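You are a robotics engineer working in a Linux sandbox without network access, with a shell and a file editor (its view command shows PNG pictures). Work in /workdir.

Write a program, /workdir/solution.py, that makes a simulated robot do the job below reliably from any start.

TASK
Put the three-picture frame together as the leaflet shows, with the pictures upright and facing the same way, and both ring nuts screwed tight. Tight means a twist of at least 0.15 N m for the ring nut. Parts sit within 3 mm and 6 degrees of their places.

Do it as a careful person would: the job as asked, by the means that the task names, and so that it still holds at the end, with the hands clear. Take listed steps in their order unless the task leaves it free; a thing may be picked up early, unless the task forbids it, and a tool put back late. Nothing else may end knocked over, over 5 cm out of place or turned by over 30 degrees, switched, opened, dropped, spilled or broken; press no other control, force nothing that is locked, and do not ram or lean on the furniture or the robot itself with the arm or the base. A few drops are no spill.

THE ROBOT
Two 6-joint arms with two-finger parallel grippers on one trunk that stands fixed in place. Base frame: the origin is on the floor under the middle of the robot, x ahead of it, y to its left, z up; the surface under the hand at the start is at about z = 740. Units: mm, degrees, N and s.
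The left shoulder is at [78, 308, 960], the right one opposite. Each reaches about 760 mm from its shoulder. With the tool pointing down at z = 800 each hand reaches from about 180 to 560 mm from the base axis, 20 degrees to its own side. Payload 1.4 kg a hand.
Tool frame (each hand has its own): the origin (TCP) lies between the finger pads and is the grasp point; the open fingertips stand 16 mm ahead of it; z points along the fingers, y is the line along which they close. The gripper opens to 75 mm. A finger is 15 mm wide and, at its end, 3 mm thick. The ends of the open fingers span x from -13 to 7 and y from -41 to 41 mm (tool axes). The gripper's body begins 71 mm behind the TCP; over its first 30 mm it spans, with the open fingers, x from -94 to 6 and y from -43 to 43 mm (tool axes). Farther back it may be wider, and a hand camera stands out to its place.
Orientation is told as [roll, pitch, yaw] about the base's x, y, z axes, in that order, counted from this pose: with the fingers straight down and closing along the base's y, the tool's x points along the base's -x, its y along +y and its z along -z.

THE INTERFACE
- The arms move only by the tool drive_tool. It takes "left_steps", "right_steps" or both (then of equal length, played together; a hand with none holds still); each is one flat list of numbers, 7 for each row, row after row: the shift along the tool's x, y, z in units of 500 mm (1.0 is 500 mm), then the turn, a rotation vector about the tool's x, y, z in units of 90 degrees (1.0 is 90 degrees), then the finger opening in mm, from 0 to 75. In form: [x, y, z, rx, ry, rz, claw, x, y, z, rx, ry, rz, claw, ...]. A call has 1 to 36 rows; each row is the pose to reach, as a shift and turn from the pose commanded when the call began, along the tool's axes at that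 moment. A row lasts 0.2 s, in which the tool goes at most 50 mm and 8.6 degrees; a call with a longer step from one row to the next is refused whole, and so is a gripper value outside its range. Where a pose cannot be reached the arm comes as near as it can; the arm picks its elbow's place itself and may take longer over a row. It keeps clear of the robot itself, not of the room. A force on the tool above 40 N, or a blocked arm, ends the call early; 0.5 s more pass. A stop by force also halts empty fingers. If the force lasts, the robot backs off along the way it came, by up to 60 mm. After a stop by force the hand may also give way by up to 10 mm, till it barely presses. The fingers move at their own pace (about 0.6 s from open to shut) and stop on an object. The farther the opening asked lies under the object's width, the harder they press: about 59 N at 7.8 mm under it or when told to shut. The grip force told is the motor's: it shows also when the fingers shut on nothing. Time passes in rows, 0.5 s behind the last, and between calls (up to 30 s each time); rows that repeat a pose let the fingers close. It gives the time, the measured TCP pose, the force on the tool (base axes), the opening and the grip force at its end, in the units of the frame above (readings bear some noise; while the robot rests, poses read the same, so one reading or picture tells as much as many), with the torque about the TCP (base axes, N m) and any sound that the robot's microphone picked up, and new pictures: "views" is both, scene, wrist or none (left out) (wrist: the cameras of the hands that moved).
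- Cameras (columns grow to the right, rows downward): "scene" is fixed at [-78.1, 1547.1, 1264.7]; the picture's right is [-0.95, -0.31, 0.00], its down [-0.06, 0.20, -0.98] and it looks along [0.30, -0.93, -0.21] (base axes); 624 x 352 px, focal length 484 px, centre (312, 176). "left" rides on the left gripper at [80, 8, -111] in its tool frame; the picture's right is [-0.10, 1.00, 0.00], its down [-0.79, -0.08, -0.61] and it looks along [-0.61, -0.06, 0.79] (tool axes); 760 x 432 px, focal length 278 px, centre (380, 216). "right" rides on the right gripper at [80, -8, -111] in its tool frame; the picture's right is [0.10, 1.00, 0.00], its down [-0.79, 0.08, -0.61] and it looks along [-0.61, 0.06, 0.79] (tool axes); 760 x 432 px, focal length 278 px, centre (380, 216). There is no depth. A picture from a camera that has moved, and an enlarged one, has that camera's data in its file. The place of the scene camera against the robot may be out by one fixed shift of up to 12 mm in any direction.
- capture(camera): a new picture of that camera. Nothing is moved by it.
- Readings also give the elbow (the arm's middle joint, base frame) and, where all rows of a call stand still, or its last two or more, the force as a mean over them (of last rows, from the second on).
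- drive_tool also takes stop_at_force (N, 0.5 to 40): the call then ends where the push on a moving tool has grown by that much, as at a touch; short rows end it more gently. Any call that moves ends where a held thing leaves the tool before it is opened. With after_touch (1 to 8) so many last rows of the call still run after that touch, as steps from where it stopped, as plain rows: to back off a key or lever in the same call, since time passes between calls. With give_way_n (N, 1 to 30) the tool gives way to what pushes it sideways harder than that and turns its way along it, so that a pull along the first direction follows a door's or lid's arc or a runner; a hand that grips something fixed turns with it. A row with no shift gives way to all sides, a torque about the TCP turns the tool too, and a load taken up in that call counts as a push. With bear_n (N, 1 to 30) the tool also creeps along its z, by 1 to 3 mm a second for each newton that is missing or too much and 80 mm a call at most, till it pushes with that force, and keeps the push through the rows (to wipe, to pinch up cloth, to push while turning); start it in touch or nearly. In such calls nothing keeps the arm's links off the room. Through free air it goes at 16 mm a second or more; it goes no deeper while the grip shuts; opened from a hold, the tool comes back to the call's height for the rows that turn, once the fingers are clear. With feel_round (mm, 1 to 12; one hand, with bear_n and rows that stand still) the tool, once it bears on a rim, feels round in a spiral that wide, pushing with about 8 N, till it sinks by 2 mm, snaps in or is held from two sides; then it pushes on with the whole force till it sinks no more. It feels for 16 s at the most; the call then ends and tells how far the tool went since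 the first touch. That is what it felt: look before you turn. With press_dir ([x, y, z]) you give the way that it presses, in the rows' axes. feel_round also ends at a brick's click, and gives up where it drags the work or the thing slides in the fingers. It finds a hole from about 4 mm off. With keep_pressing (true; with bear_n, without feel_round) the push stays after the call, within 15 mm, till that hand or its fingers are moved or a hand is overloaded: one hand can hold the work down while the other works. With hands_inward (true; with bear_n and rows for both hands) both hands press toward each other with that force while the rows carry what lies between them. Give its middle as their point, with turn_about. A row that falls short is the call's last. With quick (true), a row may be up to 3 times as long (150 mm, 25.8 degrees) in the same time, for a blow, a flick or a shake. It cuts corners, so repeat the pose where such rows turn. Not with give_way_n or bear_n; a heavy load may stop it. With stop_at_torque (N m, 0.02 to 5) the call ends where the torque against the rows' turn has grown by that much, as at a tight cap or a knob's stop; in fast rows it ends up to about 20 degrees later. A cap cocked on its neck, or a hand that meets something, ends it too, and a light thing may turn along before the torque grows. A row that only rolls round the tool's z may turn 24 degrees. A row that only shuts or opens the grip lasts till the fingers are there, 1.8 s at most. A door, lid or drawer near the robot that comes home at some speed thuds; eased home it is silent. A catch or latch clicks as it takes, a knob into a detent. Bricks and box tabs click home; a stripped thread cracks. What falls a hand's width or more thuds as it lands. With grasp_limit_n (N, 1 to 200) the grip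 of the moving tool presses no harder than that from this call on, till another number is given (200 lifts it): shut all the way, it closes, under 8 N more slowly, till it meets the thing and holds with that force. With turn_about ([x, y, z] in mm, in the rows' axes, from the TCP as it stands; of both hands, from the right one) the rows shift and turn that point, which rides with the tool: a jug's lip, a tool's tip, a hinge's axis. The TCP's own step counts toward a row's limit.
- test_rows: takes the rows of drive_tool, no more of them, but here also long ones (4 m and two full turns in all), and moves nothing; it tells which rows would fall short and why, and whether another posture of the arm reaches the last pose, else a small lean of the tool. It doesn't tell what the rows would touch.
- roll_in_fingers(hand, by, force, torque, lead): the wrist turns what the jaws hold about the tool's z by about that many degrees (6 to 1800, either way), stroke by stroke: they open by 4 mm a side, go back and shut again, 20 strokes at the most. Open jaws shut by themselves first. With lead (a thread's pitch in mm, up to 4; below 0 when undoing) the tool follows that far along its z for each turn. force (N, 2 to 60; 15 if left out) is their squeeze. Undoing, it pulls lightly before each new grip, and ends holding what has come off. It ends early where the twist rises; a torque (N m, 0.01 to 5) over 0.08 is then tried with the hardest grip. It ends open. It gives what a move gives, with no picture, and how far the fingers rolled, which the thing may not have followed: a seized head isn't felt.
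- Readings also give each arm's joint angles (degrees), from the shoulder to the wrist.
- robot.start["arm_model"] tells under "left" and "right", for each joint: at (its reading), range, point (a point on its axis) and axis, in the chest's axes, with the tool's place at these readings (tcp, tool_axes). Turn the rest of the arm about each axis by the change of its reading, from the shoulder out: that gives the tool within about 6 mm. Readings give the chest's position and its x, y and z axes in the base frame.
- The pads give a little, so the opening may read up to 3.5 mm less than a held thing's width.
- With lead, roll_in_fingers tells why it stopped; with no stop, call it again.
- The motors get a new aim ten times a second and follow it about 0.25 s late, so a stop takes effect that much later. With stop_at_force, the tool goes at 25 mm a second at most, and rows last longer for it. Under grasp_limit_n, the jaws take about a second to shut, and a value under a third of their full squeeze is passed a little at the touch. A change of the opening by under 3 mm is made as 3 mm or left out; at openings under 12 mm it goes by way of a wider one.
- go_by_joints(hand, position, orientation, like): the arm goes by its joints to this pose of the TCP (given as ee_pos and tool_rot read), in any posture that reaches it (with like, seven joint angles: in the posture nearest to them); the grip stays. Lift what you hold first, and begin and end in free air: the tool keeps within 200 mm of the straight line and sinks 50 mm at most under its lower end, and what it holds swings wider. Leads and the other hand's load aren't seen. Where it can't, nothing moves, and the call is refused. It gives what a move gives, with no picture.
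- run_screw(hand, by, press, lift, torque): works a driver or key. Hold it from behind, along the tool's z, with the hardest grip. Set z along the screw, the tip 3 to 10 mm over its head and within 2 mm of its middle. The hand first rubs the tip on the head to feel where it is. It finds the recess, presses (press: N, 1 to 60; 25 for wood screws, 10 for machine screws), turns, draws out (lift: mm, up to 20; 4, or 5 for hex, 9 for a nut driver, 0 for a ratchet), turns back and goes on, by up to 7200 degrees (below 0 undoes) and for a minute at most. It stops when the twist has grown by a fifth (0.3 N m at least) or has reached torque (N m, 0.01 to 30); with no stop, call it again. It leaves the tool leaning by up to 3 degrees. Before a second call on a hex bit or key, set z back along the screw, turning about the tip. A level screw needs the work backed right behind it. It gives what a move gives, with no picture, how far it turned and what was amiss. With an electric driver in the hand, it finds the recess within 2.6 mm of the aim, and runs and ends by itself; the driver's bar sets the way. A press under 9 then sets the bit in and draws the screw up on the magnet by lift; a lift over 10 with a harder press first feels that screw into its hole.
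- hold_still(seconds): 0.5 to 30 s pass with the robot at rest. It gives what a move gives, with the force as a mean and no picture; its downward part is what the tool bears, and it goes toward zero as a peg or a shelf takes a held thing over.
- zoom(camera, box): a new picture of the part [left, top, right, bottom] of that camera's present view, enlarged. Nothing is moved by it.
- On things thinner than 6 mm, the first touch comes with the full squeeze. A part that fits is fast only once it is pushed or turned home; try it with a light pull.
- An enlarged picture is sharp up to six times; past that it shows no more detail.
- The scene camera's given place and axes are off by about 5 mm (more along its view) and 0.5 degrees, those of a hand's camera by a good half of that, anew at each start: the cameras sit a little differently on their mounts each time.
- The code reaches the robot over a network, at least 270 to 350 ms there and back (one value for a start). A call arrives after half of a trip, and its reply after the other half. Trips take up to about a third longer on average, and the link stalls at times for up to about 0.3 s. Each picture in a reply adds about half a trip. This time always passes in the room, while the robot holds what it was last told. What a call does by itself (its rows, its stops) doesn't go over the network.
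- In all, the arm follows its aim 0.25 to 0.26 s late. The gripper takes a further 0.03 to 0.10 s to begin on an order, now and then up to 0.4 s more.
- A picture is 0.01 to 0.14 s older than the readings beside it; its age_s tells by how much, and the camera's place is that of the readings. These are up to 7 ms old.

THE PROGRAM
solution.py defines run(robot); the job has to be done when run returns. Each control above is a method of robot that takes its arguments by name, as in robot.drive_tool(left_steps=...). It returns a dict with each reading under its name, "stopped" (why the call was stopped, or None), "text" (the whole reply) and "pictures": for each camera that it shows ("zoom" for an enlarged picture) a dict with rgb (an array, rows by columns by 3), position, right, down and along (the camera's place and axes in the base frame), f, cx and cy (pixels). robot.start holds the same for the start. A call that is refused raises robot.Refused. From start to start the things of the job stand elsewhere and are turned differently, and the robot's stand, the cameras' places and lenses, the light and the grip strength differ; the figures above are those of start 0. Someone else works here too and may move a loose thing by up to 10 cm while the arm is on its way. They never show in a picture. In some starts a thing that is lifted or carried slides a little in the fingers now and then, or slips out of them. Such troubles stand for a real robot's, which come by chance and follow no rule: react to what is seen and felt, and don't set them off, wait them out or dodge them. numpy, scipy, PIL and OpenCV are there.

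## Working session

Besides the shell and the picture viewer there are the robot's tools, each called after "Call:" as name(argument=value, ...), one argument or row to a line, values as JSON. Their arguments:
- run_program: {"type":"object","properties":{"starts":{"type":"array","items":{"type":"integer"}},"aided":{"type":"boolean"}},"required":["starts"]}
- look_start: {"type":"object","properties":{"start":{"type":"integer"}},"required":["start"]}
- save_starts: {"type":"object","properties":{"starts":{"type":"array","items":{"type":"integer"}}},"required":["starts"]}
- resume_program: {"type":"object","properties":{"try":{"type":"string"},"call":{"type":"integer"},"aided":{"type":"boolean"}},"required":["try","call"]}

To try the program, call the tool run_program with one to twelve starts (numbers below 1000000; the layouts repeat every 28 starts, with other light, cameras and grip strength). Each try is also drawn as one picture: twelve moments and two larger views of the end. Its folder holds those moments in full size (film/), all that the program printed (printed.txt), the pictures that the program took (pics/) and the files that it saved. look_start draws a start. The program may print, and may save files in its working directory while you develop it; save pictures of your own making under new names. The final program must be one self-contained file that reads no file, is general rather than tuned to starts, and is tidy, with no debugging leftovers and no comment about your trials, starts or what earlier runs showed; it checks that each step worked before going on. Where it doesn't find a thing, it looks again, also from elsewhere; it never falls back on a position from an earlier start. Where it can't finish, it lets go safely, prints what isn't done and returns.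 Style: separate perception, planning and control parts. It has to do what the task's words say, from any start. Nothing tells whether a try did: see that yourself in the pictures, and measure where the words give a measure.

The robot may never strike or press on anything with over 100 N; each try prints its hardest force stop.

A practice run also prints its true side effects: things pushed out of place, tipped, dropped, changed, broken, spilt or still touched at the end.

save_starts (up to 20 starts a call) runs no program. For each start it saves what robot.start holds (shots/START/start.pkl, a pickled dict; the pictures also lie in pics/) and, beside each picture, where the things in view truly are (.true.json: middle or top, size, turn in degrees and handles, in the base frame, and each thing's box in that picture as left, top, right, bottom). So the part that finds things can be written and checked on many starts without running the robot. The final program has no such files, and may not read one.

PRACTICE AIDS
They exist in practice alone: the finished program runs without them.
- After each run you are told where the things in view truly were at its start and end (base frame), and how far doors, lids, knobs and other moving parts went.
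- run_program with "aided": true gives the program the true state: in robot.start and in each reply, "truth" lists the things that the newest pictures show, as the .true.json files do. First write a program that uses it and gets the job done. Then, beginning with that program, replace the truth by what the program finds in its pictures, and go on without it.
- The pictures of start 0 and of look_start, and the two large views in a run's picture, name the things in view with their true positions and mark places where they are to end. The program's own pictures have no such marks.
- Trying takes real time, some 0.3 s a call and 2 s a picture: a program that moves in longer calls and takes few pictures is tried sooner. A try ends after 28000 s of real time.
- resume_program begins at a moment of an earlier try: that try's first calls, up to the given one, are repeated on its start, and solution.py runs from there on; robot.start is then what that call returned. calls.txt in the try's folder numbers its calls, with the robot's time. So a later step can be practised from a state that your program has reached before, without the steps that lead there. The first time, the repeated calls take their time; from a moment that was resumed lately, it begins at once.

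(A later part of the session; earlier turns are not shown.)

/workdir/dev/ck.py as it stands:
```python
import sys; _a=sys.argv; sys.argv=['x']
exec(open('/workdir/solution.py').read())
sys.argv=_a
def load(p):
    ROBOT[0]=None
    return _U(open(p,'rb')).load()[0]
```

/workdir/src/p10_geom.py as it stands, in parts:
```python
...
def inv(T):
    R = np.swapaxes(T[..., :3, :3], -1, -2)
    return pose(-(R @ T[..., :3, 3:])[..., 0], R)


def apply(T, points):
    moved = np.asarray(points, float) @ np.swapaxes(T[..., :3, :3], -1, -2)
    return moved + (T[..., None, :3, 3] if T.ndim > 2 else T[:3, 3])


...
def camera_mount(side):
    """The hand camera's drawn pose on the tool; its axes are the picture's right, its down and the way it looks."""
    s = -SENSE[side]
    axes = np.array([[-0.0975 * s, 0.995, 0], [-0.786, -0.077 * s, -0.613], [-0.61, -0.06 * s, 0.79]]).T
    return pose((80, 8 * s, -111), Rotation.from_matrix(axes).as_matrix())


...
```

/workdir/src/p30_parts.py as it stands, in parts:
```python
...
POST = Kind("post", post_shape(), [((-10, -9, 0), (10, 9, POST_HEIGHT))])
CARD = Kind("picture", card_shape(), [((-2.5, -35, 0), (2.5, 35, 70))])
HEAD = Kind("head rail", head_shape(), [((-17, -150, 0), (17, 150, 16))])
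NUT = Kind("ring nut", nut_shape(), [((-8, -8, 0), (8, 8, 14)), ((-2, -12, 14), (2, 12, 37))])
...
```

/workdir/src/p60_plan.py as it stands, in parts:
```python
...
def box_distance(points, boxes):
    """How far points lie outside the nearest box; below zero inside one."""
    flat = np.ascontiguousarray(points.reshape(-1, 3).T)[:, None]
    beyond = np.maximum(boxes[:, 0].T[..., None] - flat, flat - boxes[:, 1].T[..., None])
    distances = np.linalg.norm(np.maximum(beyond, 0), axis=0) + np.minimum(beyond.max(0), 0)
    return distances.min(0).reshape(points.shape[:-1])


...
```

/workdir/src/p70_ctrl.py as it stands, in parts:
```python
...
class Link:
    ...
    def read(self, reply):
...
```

View /workdir/view/a.png

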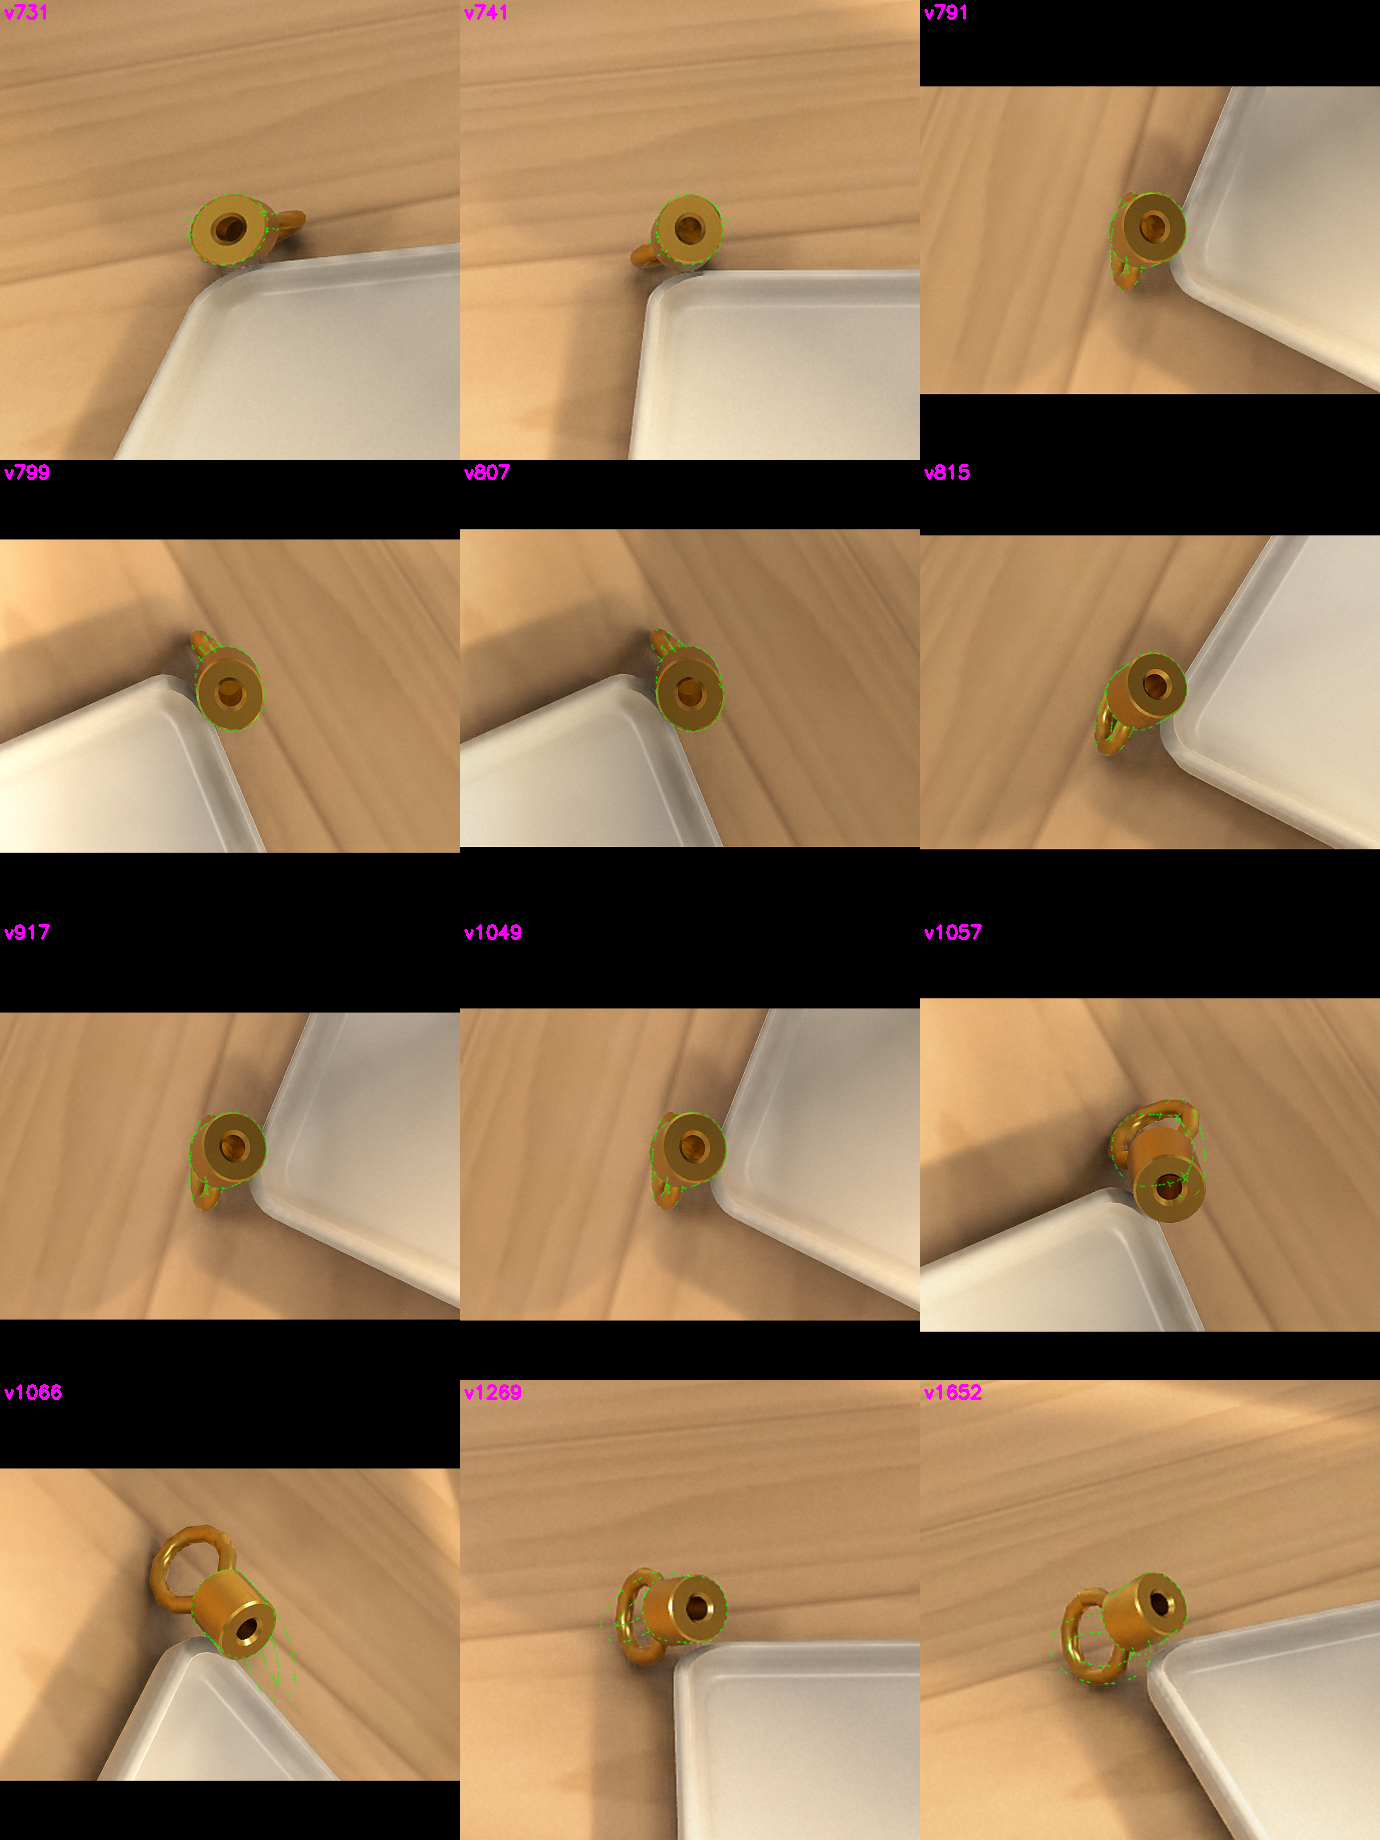

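```bash
cd /workdir && cat > dev/slides.py <<'E'
import sys,re,glob,pickle,numpy as np
exec(open('dev/ck.py').read())
np.set_printoptions(precision=1,suppress=True)
for d in sorted(sum([glob.glob('runs/%s*'%a) for a in sys.argv[1:]],[])):
    V=pickle.load(open(d+'/views.pkl','rb')); L=pickle.load(open(d+'/log.pkl','rb'))
    out=[]
    for side in ('left','right'):
        S=[e for e in L if e['side']==side]; calls=np.array([e['call'] for e in S]); prev=None
        for i,v in enumerate(V):
            if v['side']!=side or v['name'] not in ('post','picture','head rail','ring nut') or not v['found'] or 'ground' in v: continue
            k=np.searchsorted(calls,v['call'])-1
            if k<0: continue
            e=S[k]; M=camera_mount(side); T=M@v['seen']
            if e['g']<25 or e['w']<2: prev=None; continue
            if np.linalg.norm(T[:3,3])>100: continue
            j=k
            while j>0 and S[j-1]['g']>25: j-=1
            kind={'post':POST,'picture':CARD,'head rail':HEAD,'ring nut':NUT}[v['name']]
            if box_distance(inv(T)[None,:3,3]+inv(T)[None,:3,2]*10,kind.bounds)[0]>12: continue
            if prev and prev[0]==S[j]['call'] and prev[3]==v['name']:
                D=T@inv(prev[1]); tip=np.array([0,0,10.]); mv=apply(D,tip)-tip; rot=Rotation.from_matrix(D[:3,:3]).as_rotvec(degrees=True)
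                if np.linalg.norm(mv)>1.5 or np.linalg.norm(rot)>3: 
                    g=(v['camera']@inv(M))[2,:3]*-1
                    out.append((v['call'],'%s c%d-%d move %s rot %s gravity %s'%(v['name'],prev[2],v['call'],mv,rot,g)))
            prev=(S[j]['call'],T,v['call'],v['name'])
    print('==',d)
    for o in sorted(out)[:12]: print('  ',o[1])
E
python3 dev/slides.py 057_start182 057_start184 057_start178 057_start181 057_start168 057_start173
```

```text
== runs/057_start168
   ring nut c472-478 move [0.  0.2 0.5] rot [ 1.4 -4.1  0.6] gravity [ 1.  -0.   0.3]
   ring nut c598-604 move [0.2 0.1 0.2] rot [ 1.  -3.7  0.5] gravity [ 0.9 -0.   0.3]
== runs/057_start173
   ring nut c517-523 move [0.  0.  0.1] rot [-0.5 -3.4 -0.5] gravity [1.  0.  0.3]
   ring nut c644-647 move [0.1 0.2 0.5] rot [ -0.2 -22.1  -0.5] gravity [0.2 0.  1. ]
   ring nut c661-667 move [-0.1  0.   0.3] rot [ 0.  -3.1 -0. ] gravity [ 0.9 -0.1  0.3]
== runs/057_start178
   post c138-144 move [-0.6 -0.   1.5] rot [-0.1  0.1  0.5] gravity [ 0.4 -0.1  0.9]
   ring nut c539-541 move [-0.1 -0.2  0.4] rot [-1.2  1.2  2.7] gravity [0.4 0.  0.9]
   ring nut c763-769 move [ 0. -0.  0.] rot [ 1.3 -3.2  0.7] gravity [1.  0.  0.3]
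== runs/057_start181
   post c107-109 move [-1.6 -0.5  3.7] rot [0.2 1.7 0.7] gravity [0.2 0.  1. ]
   post c198-200 move [-1.4 -0.2  1.5] rot [-0.   1.1  0.2] gravity [0.2 0.  1. ]
   head rail c420-422 move [0.6 0.2 2.1] rot [0.2 1.  0.1] gravity [ 0.5 -0.   0.9]
   ring nut c488-490 move [-0.1  0.1  0.5] rot [ 4.6  1.7 -0.8] gravity [ 0.  -0.3  1. ]
   ring nut c538-544 move [ 1.9 -0.1  1.6] rot [ 0.9  2.2 -0.6] gravity [0.9 0.  0.3]
   ring nut c544-546 move [ 1.2 -1.9 -2.3] rot [-19.7  -2.   -6.1] gravity [0.9 0.  0.3]
   ring nut c546-552 move [ 1.3  0.3 -3.1] rot [ 0.5 -6.5 -0.4] gravity [0.9 0.  0.4]
   ring nut c686-692 move [0.2 0.  0.1] rot [-0.3 -3.7 -0. ] gravity [1.  0.  0.3]
== runs/057_start182
   post c111-113 move [-0.2 -0.1  2.6] rot [-0.  -0.1  0.4] gravity [0.2 0.  1. ]
   post c127-133 move [ 0.5 -0.1  1.7] rot [ 0.3  1.8 -0.6] gravity [0.5 0.1 0.9]
   ring nut c433-437 move [ 0.  -0.7  1.9] rot [ 6.  -3.3  1.3] gravity [ 0. -0.  1.]
   ring nut c665-671 move [-0.1 -0.  -0. ] rot [ 1.3 -2.9  0.5] gravity [1.  0.1 0.3]
== runs/057_start184
   head rail c487-489 move [-0.  -0.6 -2.2] rot [-0.1  1.8 -0.5] gravity [ 0.2 -0.   1. ]
   ring nut c587-593 move [-0.4  0.1  0.6] rot [-2.6 -1.5 -0.7] gravity [0.9 0.1 0.3]
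   ring nut c610-612 move [-1.2 -0.   1.4] rot [-0.9 -4.4 -0.6] gravity [0.9 0.1 0.3]
   ring nut c709-711 move [-0.6  1.9  0.5] rot [-0.3 -1.  -6.8] gravity [ 0.8 -0.3  0.6]
```

```bash
cd /workdir && ls && wc -l src/*.py && cat mk.sh
```

```text
blob.sh
dev
dump.py
k0.py
lib0.py
mk.sh
mont.py
nt
pics
runs
shots
solution.py
src
src_030
src_033
src_034
src_035
src_037
src_039
src_046
src_050
src_052
src_054
src_055
src_056
start0
t.py
view
    35 src/dev_base.py
     6 src/dev_blind.py
     2 src/dev_blob.py
    19 src/dev_collect.py
    10 src/dev_full.py
    20 src/dev_ik.py
    18 src/dev_j.py
    10 src/dev_lost.py
    11 src/dev_nut.py
    43 src/dev_post.py
     2 src/dev_posts.py
    16 src/dev_probe.py
     6 src/dev_prof.py
    11 src/dev_resume.py
     8 src/dev_survey.py
    10 src/dev_tilt.py
    79 src/dev_truth.py
    55 src/off.py
   234 src/p10_geom.py
   269 src/p20_fit.py
   166 src/p30_parts.py
   134 src/p40_spot.py
   231 src/p50_map.py
   246 src/p60_plan.py
    94 src/p61_grips.py
   166 src/p70_ctrl.py
   282 src/p80_skills.py
   169 src/p85_survey.py
   517 src/p90_job.py
     8 src/p99_run.py
  2877 total
#!/bin/bash
# ./mk.sh            -> the final single file (logging lines stripped)
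# ./mk.sh dev files  -> development build
python3 - "$@" <<'P'
import sys, glob, re
parts = [open(f).read().strip('\n') for f in sorted(glob.glob('/workdir/src/p[0-9]*.py'))]
text = '\n\n\n'.join(parts) + '\n'
if len(sys.argv) > 1:
    text += ''.join(open(f).read() for f in ['/workdir/src/dev_base.py'] + sys.argv[1:])
else:
    text = ''.join(l for l in text.splitlines(True) if not re.match(r'\s*(note\(|note_discovery\(|report\(|step_done\(|SCORE\[)', l))
open('/workdir/solution.py', 'w').write(text)
P
cd /workdir && python3 -c "import solution"
```

```bash
cd /workdir && cat src/p61_grips.py src/p60_plan.py
```

```text
def grip_at(point, frame, lean, bite=0.0):
    """The tool's pose with its fingers `lean` degrees off the frame's -z, and `point` `bite` mm ahead of the TCP."""
    return pose(point) @ frame @ turn(1, -lean) @ FINGERS_DOWN @ shift(z=-bite)


def post_grips(beside_rod):
    """Grips across the grooves, across the faces and, shallow enough to stay in front of a rod, on the near flange."""
    by_grooves = [Grip(grip_at((0, 0, 70), turn(2, yaw), lean), 17.9, 42,
                       (lean - 15) ** 2 / 4000 + 0.4 * (lean < 0), final=not beside_rod)
                  for yaw in (0, 180) for lean in range(-30, 51, 10)]
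    by_faces = [Grip(grip_at((0, 0, 70), turn(2, yaw), lean), 20.0, 42,
                     0.1 + (lean - 5) ** 2 / 2500 + 0.4 * (lean < 0), final=lean >= 0)
                for yaw in (90, 270) for lean in range(-30, 51, 10)]
    by_flange = [Grip(grip_at((0, 0, 74), turn(2, yaw) @ shift(x=-back), lean), 17.9, 42,
                      0.1 + (lean - 30) ** 2 / 4000, brush=(FOOT,))
                 for yaw in (0, 180) for lean, back in ((35, 19), (45, 17), (55, 17))]
    return by_grooves + by_faces + by_flange * beside_rod


def lying_post_grips():
    """Fingertip grips on a post that lies; those near its top that lean little can stand it up."""
    ways = ((66, 50, 0), (66, 65, 0), (55, 80, 0), (43, 90, 0), (30, 115, 0),
            (55, 65, 180), (43, 90, 180), (30, 105, 180))
    return [Grip(grip_at((0, 0, z), turn(2, yaw), lean, 11) @ turn(2, spin), 20.0 if yaw % 180 else 17.9, 30, 0.0,
                 sink=1.0, final=lean < 70)
            for yaw in range(0, 360, 90) for z, lean, spin in ways]


def card_grips():
    """Grips across the edges and, for where those are out of reach, across the faces."""
    by_edges = [Grip(grip_at((0, 0, 60), np.eye(4), lean, 8), 70.0, WIDEST, (lean - 25) ** 2 / 5000)
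                for lean in range(10, 61, 5)]
    by_faces = [Grip(grip_at((0, 0, 60), turn(2, yaw) @ shift(x=along), lean, 8), 5.0, 30,
                     1.2 + (lean - 20) ** 2 / 5000 + (along / 60) ** 2)
                for yaw in (90, 270) for along in (0, -12, -22) for lean in range(10, 56, 5)]
    return by_edges + by_faces


def head_grips():
    """Grips across the rail; the narrower and the higher ones are for a rail that lies next to a rim."""
    return [Grip(grip_at((0, 0, z), turn(2, yaw) @ shift(x=along), lean, 9.7 + lean / 10), 34.0, opening,
                 cost + (lean - 20) ** 2 / 5000 + (along / 40) ** 2)
            for z, opening, cost in ((8, 56, 0), (8, 46, 0.25), (13.5, 46, 0.9))
            for yaw in (90, 270) for along in (0, -15, -30, -45) for lean in range(0, 41, 5)]


def lying_tool(point, frame, lean, width, height):
    """The tool's pose on a point of a nut that lies as LYING tells, with the lowest fingertip this high."""
    tool = grip_at(apply(LYING, point), frame, lean, 10)
    tips = apply(tool, gripper_balls(width + 6)[:, :3])
    lowest = tips[np.abs(tips[:, 2] - tips[:, 2].min()) < 0.5].mean(0)
    share = min(abs(lean) / 30, 1) * (0.6 if lean > 0 else 0.3)
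    aside = (apply(LYING, point) - lowest) @ frame[:3, 0] * frame[:3, 0] * (1, 1, 0) * share
    return inv(LYING) @ pose(aside) @ shift(z=height - lowest[2]) @ tool


def lying_nut_grips():
    """Grips across the barrel, the higher ones for a nut next to a rim, and across the edges of the ring."""
    grips = [Grip(lying_tool(RING, turn(2, 0), -32, RING_WIDTH, 0.7), RING_WIDTH, 42, 0.15, 1.5)]
    for yaw, skew, lean, roll in itertools.product((0, 180), (-15, 0, 15), (-12, 0, 15, 30, 42), (-30, -15, 0, 15, 30)):
        frame, width = turn(2, yaw + skew) @ turn(0, roll), BARREL_WIDTH + abs(skew) / 8
        cost = (lean ** 2 + 3 * roll ** 2 + 4 * skew ** 2) / 12000 + 0.9 * (abs(roll) > 20)
        low = lying_tool((0, 0, 6), frame, lean, BARREL_WIDTH, 1.5 - abs(roll) // 30 / 2)
        grips.append(Grip(low, width, width + 10, cost, 0.0, skew == 0 and abs(roll) < 20))
        if abs(roll) < 20:
            high = lying_tool((0, 0, 6), frame, lean, BARREL_WIDTH, 6.5 - 0.1 * abs(roll))
            grips.append(Grip(high, width, width + 10, cost + 0.7, 1.5, False))
        if roll == 0:
            grips.append(Grip(lying_tool(RING, frame, lean, RING_WIDTH, 0.7), RING_WIDTH, 34, cost + 0.15, 1.5, False))
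    return grips


def ring_hooks():
    """The shut hand with its lowest fingertip in the ring of a lying nut."""
    hooks = []
    for yaw, lean, roll in itertools.product(range(0, 360, 15), (15, 30, 42, 55), (-60, 0, 60)):
        tool = turn(2, yaw) @ turn(1, -lean) @ turn(2, roll) @ FINGERS_DOWN
        tips = apply(tool, lattice((-5, 7), (-3, 3), 16))
        lowest = np.r_[tips[tips[:, 2] < tips[:, 2].min() + 5, :2].mean(0), tips[:, 2].min()]
        tool = inv(LYING) @ pose(apply(LYING, RING) * (1, 1, 0) - lowest) @ tool
        hooks.append(Grip(tool, 0.0, 0, ((lean - 30) ** 2 + roll ** 2 / 4) / 3000, 1.0, False))
    return hooks


def standing_nut_grips():
    return [turning_grip(yaw, lean) for yaw in (0, 70, 90, 110, 180, 250, 270, 290) for lean in (10, 20, 30, 40)]


def turning_grip(yaw, lean):
    """A grip from above on an upright nut: on its barrel, or at a yaw of 0 or 180 on the edges of its ring."""
    return Grip(grip_at((0, 0, 7), turn(2, yaw), lean, 16), BARREL_WIDTH if yaw % 180 else RING_WIDTH, 44,
                lean ** 2 / 8000 + 0.1 * (yaw % 180 == 0))


# ======================================================================================================================
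# Planning: clearance, routes and viewpoints
# ======================================================================================================================

class Trouble(Exception):
    """A step cannot go on as planned."""


# The tool's pose on a thing, the thing's width there, the opening to come with, and how awkward the grip is.
# Only a `final` grip can bring the thing to its goal. The fingers go `sink` mm lower than told, and may touch the
# kinds `brush`.
Grip = namedtuple("Grip", "tool width opening cost sink final brush", defaults=[0.0, True, ()])
Move = namedtuple("Move", "cost hand grip place final")

TRUNK = np.array([((-300, -440, 0), (160, 440, 880)), ((-300, -380, 0), (115, 380, 1100))], float)
# By the number of the link: boxes that enclose an arm, and balls that stand for its forearm and its wrist's motors.
ARM_BOXES = {1: np.array([((-45, -45, -45), (45, 45, 309))], float),
             2: np.array([((-45, -45, -45), (290, 45, 105))], float),
             3: np.array([((-40, -38, -112), (108, 38, -36))], float),
             6: np.array([((-94, -62, -260), (110, 62, -50)), ((-60, -50, -50), (8, 50, 16))], float)}
ARM_BALLS = {2: np.array([(x, 0, 55, 45) for x in (60, 130, 190, 245)], float), 3: np.array([(73, 0, -74, 46)], float)}


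def box_distance(points, boxes):
    """How far points lie outside the nearest box; below zero inside one."""
    flat = np.ascontiguousarray(points.reshape(-1, 3).T)[:, None]
    beyond = np.maximum(boxes[:, 0].T[..., None] - flat, flat - boxes[:, 1].T[..., None])
    distances = np.linalg.norm(np.maximum(beyond, 0), axis=0) + np.minimum(beyond.max(0), 0)
    return distances.min(0).reshape(points.shape[:-1])


def strain(q):
    """How near a posture is to a straight elbow or to the end of a joint's range; infinite where there is none."""
    room = np.minimum(q - JOINT_RANGES[0], JOINT_RANGES[1] - q) / (15, 15, 45, 15, 15, 12)
    return np.nan_to_num(np.square(np.maximum(1 - room, 0)).sum(-1), nan=np.inf)


def stance(thing):
    """The pose that grips are counted from. A lying nut may have rolled about its axis, but the fingers stay level."""
    T = thing.pose
    return T @ turn(2, np.degrees(np.arctan2(-T[2, 1], -T[2, 0]))) if thing.kind is NUT and tilt_of(T) > 45 else T


def joint_path(side, corners, length=32.0, degrees=6.0):
    """Joint angles, row by row, along straight joint-space legs; the tool starts and stops softly."""
    fine = np.concatenate([np.linspace(a, b, 40)[bool(k):] for k, (a, b) in enumerate(zip(corners, corners[1:]))])
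    steps = offset(tool_at(side, fine[:-1]), tool_at(side, fine[1:]))
    rows = np.r_[0, np.cumsum((np.linalg.norm(steps.reshape(-1, 2, 3), axis=2) / (length, degrees)).max(1))]
    pace = np.ones(int(rows[-1]) + 3)
    pace[[0, -1]], pace[[1, -2]] = 0.3, 0.7
    marks = np.cumsum(pace) / pace.sum() * rows[-1]
    return np.stack([np.interp(marks, rows, column) for column in fine.T], 1)


class Planner:
    """Finds poses and routes that are within reach and clear of everything on the map."""
    DETOUR = 0.45

    def __init__(self, world):
        self.world = world

    def clearance(self, T, balls, but=()):
        """For each pose, the gap between balls that ride on it and the table and the things. What a hand holds
        is about to move, and counts as larger."""
        points = np.ascontiguousarray(apply(T, balls[:, :3]).reshape(-1, 3).T)
        gap, radii = points[2] - TABLE + FLOOR_GIVE, np.resize(balls[:, 3], points.shape[1])
        for thing in self.world.things:
            if thing not in but:
                back, kind = inv(thing.pose), thing.kind
                local = back[:3, :3] @ points + back[:3, 3:]
                near = (np.abs(local - kind.middle[:, None]) - kind.half[:, None]).max(0) < radii + 65
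                if near.any():
                    growth = 25 * isinstance(thing.carrier, Hand)
                    gap[near] = np.minimum(gap[near], box_distance(local[:, near].T, kind.bounds) - growth)
        return (gap - radii).reshape(*T.shape[:-2], -1).min(-1)

    def arm_clearance(self, hand, q, but=()):
        poses = hand.links(q)
        return np.min([self.clearance(poses[..., k, :, :], balls, but) for k, balls in ARM_BALLS.items()], 0)

    def load(self, hand):
        return [thing for thing in self.world.things if thing.carrier is hand]

    def bulk(self, hand):
        """The balls of a hand and of what it carries."""
        loads = [np.c_[apply(thing.place, thing.kind.balls[:, :3]), thing.kind.balls[:, 3]]
                 for thing in self.load(hand)]
        return np.concatenate([gripper_balls(hand.opening)] + loads)

    def room(self, hand, q):
        """For each posture, the gap between the things and an arm with what it carries."""
        load = self.load(hand)
        return np.minimum(self.clearance(hand.tool_at(q), self.bulk(hand), load), self.arm_clearance(hand, q, load))

    def elbow_room(self, hand, q):
        """The same for the gap to the rest of the robot."""
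        poses, balls = hand.links(q), {6: self.bulk(hand)[::3], **ARM_BALLS}
        points = np.concatenate([apply(poses[:, k], some[:, :3]) for k, some in balls.items()], 1)
        other = next(other for other in self.world.hands.values() if other is not hand)
        theirs = other.links(other.joints)
        gaps = [box_distance(apply(inv(theirs[k]), points), boxes) for k, boxes in ARM_BOXES.items()]
        gaps.append(box_distance(points, TRUNK))
        gaps[-1][:, len(balls[6]):] = np.inf
        return (np.min(gaps, 0) - np.concatenate(list(balls.values()))[:, 3]).min(1)

    def raised(self, hand, q, height):
        """Postures that take the tool straight up, and draw it in toward the shoulder where it has to be."""
        T = tool_at(hand.side, q)
        inward = unit((shoulder(hand.side) - T[:3, 3]) * (1, 1, 0))
        for drawn in (0, 0.3, 0.6, 1.0):
            rises = np.outer(np.linspace(0, height, 1 + height // 25), drawn * inward + EZ)
            way = joints_for(hand.side, pose(rises) @ T)
            if np.isfinite(way).all():
                return [q, *way[1:]]
        return [q]

    def route(self, hand, goal):
        """Joint angles that lead to the posture `goal`, over the things if the straight way is not clear."""
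        if not np.isfinite(goal).all():
            raise Trouble(f"the {hand.side} arm cannot reach")
        start, options = hand.joints, []
        ends = np.minimum(self.room(hand, np.array([start, goal])), 20)
        apart = min(self.elbow_room(hand, start[None])[0] - 2, 15)
        for first, last in sorted(itertools.product((0, 50, 100, 150), repeat=2), key=sum):
            corners = self.raised(hand, start, first) + self.raised(hand, goal, last)[::-1]
            probe = joint_path(hand.side, corners, 8.0, 3.0)
            poses = hand.tool_at(probe)
            aside = [np.linalg.norm(poses[:, :2, 3] - poses[k, :2, 3], axis=1) + np.abs(probe - probe[k])[:, 4:].max(1)
                     for k in (0, -1)]
            wanted = np.minimum(np.minimum(ends[0] + 0.3 * aside[0], ends[1] + 0.3 * aside[1]) - 2, 20)
            wanted -= 20 * (aside[0] < 5)
            short = max((wanted - self.room(hand, probe)).max(), (apart - self.elbow_room(hand, probe[::3])).max())
            if short <= 0:
                return joint_path(hand.side, corners)
            options.append((short, corners))
        short, corners = min(options, key=lambda option: option[0])
        note('ROUTE short', short)
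        if short > 10:
            raise Trouble(f"the {hand.side} arm has no clear way")
        return joint_path(hand.side, corners)

    def viewpoint(self, hand, points, distance, wanted, room=25.0, unlike=None):
        """A posture in which the camera sees some points past the fingers, looking along `wanted` if it can, and
        well away from the direction `unlike`."""
        points = np.reshape(points, (-1, 3))
        middle, ray = points.mean(0), unit(np.array([-0.36, 0, 1]))
        azimuth = np.degrees(np.arctan2(*(middle - shoulder(hand.side))[1::-1]))
        swing, lean, roll, far = lattice(range(-90, 91, 30), range(-10, 71, 10), range(-90, 91, 30), (1.0, 1.25, 1.6)).T
        R = turn(2, azimuth + swing) @ turn(1, -lean) @ turn(2, roll) @ FINGERS_DOWN
        poses = pose(middle) @ R @ pose(-hand.mount[:3, 3] - np.outer(distance * far, ray))
        q, seen = hand.joints_for(poses), apply(inv(poses @ hand.mount), points)
        fingers = (inv(hand.mount), gripper_boxes(hand.opening), 2.0)
        lost = hidden(seen.reshape(-1, 3), [fingers]).reshape(len(poses), -1)
        lost |= (np.abs(seen[..., :2]) > seen[..., 2:] * (1.3, 0.73)).any(-1)
        cost = 0.5 * strain(q) + np.abs(q - hand.joints).max(1) / 150 + 2 * (far - 1) + 4 * lost.mean(1)
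        sights = R[:, :3, :3] @ ray
        cost += 3 * (1 - (sights @ unit(np.atleast_2d(wanted)).T).max(1))
        if unlike is not None:
            cost += 30 * np.maximum(sights @ unit(unlike) - 0.9, 0)
        screens = [(hand.camera @ place, boxes, grow) for place, boxes, grow in self.world.blockers(hand, hand)]
        order = np.argsort(cost)[:np.isfinite(cost).sum()]
        for some in (order[k:k + 60] for k in range(0, len(order), 60)):
            for k in some[(self.room(hand, q[some]) > room) & (self.elbow_room(hand, q[some]) > 40)]:
                back = inv(poses[k] @ hand.mount)
                sight = apply(back, [middle])
                if not hidden(sight - 30 * unit(sight), [(back @ T, boxes, grow) for T, boxes, grow in screens])[0]:
                    return q[k]
        raise Trouble(f"the {hand.side} camera cannot be brought there")

    def effort(self, hand, places, grips, but=(), gap=3.0):
        """How awkward each grip is on a thing at these places (the first is where it is taken or let go), with the
        hand's way in and way up; infinite where it is impossible."""
        tools = stack([places])[None] @ stack([grip.tool for grip in grips])[:, None]
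        ways = np.concatenate([tools[:, :1] @ shift(z=-45), tools, shift(z=25) @ tools[:, -1:]], 1)
        q = hand.joints_for(ways)
        strains = strain(q)
        cost = strains.mean(1) + 3 * strains[:, 1:-1].max(1)
        sorts = [(grip.opening, grip.width, grip.brush) for grip in grips]
        for sort in {sort for sort, value in zip(sorts, cost) if np.isfinite(value)}:
            some = np.isfinite(cost) & [other == sort for other in sorts]
            wide, narrow = gripper_balls(sort[0]), gripper_balls(sort[1] + 6)
            ignored = [*but, *(thing for thing in self.world.things if thing.kind in sort[2])]
            room = np.c_[self.clearance(ways[some, :2], wide, ignored), self.clearance(ways[some, 1:], narrow, ignored),
                         self.arm_clearance(hand, q[some], but) - 8,
                         (box_distance(apply(ways[some], wide[:, :3]), TRUNK) - wide[:, 3]).min(-1) - 12].min(1)
            cost[some] += np.where(room < gap, np.inf, 0.2 * np.exp((gap - np.maximum(room, gap)) / 5))
        return cost

    def next_move(self, thing, grips, goals, spots=(), shunned=()):
        """The first move on the easiest way to one of the goals, by way of spots on the table where that is needed:
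        the cost of the whole way, the hand, the grip, and where to put the thing. Tool poses near the shunned
        ones have failed before."""
        hands = list(self.world.hands.values())
        own = [thing] + [rider for rider in self.world.things if rider.carrier is thing]

        def efforts(places, but):
            return np.array([[self.effort(hand, place, grips, but) for hand in hands] for place in places])

        def prices(place):
            tools = place @ stack([grip.tool for grip in grips])
            wariness = sum(0.5 * np.exp(-np.square(offset(tool, tools) / 20).sum(1)) for tool in shunned)
            return np.array([grip.cost for grip in grips]) + wariness

        here = efforts([stance(thing)], [thing])[0] + prices(stance(thing))
        keep = [k for k, grip in enumerate(grips) if grip.final or k in np.argsort(here.min(0))[:12]]
        grips, here = [grips[k] for k in keep], here[:, keep]
        barred = np.array([0 if grip.final else np.inf for grip in grips])
        places, there, rest = list(goals), efforts(goals, own) + barred, np.zeros(len(goals))
        if (here + there).min() > self.DETOUR and len(spots):
            places, there = places + list(spots), np.concatenate([there, efforts(spots, own)])
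            rest = np.r_[rest, np.full(len(spots), np.inf)]
            retake = there[len(goals):] + np.array([prices(spot) for spot in spots])[:, None] + barred + self.DETOUR
            for _ in range(3):
                rest[len(goals):] = (retake + (there + rest[:, None, None]).min(0)).min((1, 2))
        total = here + there + rest[:, None, None]
        place, hand, grip = np.unravel_index(total.argmin(), total.shape)
        return Move(total.min(), hands[hand], grips[grip], stack([places[place]])[0], place < len(goals))

    def best_drag(self, nut, grips, length=55.0):
        """The hand, the hook and the level way that leave a lying nut, trailing by its ring, easiest to grip."""
        hands, hooks, options = list(self.world.hands.values()), ring_hooks(), []
        rest = pose(apply(LYING, RING) * (-1, -1, 0)) @ LYING
        ground, outline = stance(nut) @ inv(rest), ring_of(ring_of(circle(12, 16), 4), 0)
        for heading in range(0, 360, 30):
            way = length * turn(2, heading)[:3, 0]
            path = pose(np.outer(np.linspace(0, 1, 20), way))
            trailing = pose(ground[:3, 3] + 0.9 * way) @ turn(2, heading) @ rest
            after = min((self.effort(hand, trailing, grips, [nut]) + [grip.cost for grip in grips]).min()
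                        for hand in hands)
            rubbing = np.mean(self.clearance(path @ ground, outline, [nut]) < 0)
            for hand in hands:
                costs = self.effort(hand, path[::6] @ stance(nut), hooks, [nut], 1.0) + [hook.cost for hook in hooks]
                options.append((costs.min() + min(after, 3) + 5 * rubbing, hand, hooks[costs.argmin()], way))
                note('   drag', heading, hand.side, costs.min(), after, rubbing, 180 - tilt_of(nut.pose @ hooks[costs.argmin()].tool))
        cost, hand, hook, way = min(options, key=lambda option: option[0])
        if not np.isfinite(cost):
            raise Trouble("the ring nut is out of reach")
        return hand, hook, way

    def easiest(self, thing, grip, places, costs):
        """The easiest of some places, which have their own costs, for a thing as it has come to lie in the fingers."""
        grip = grip._replace(tool=inv(thing.place))
        efforts = [self.effort(thing.carrier, place, [grip], [thing], 1.0)[0] for place in places]
        return stack([places[np.argmin(np.minimum(efforts, 3) + costs)]])[0]
```

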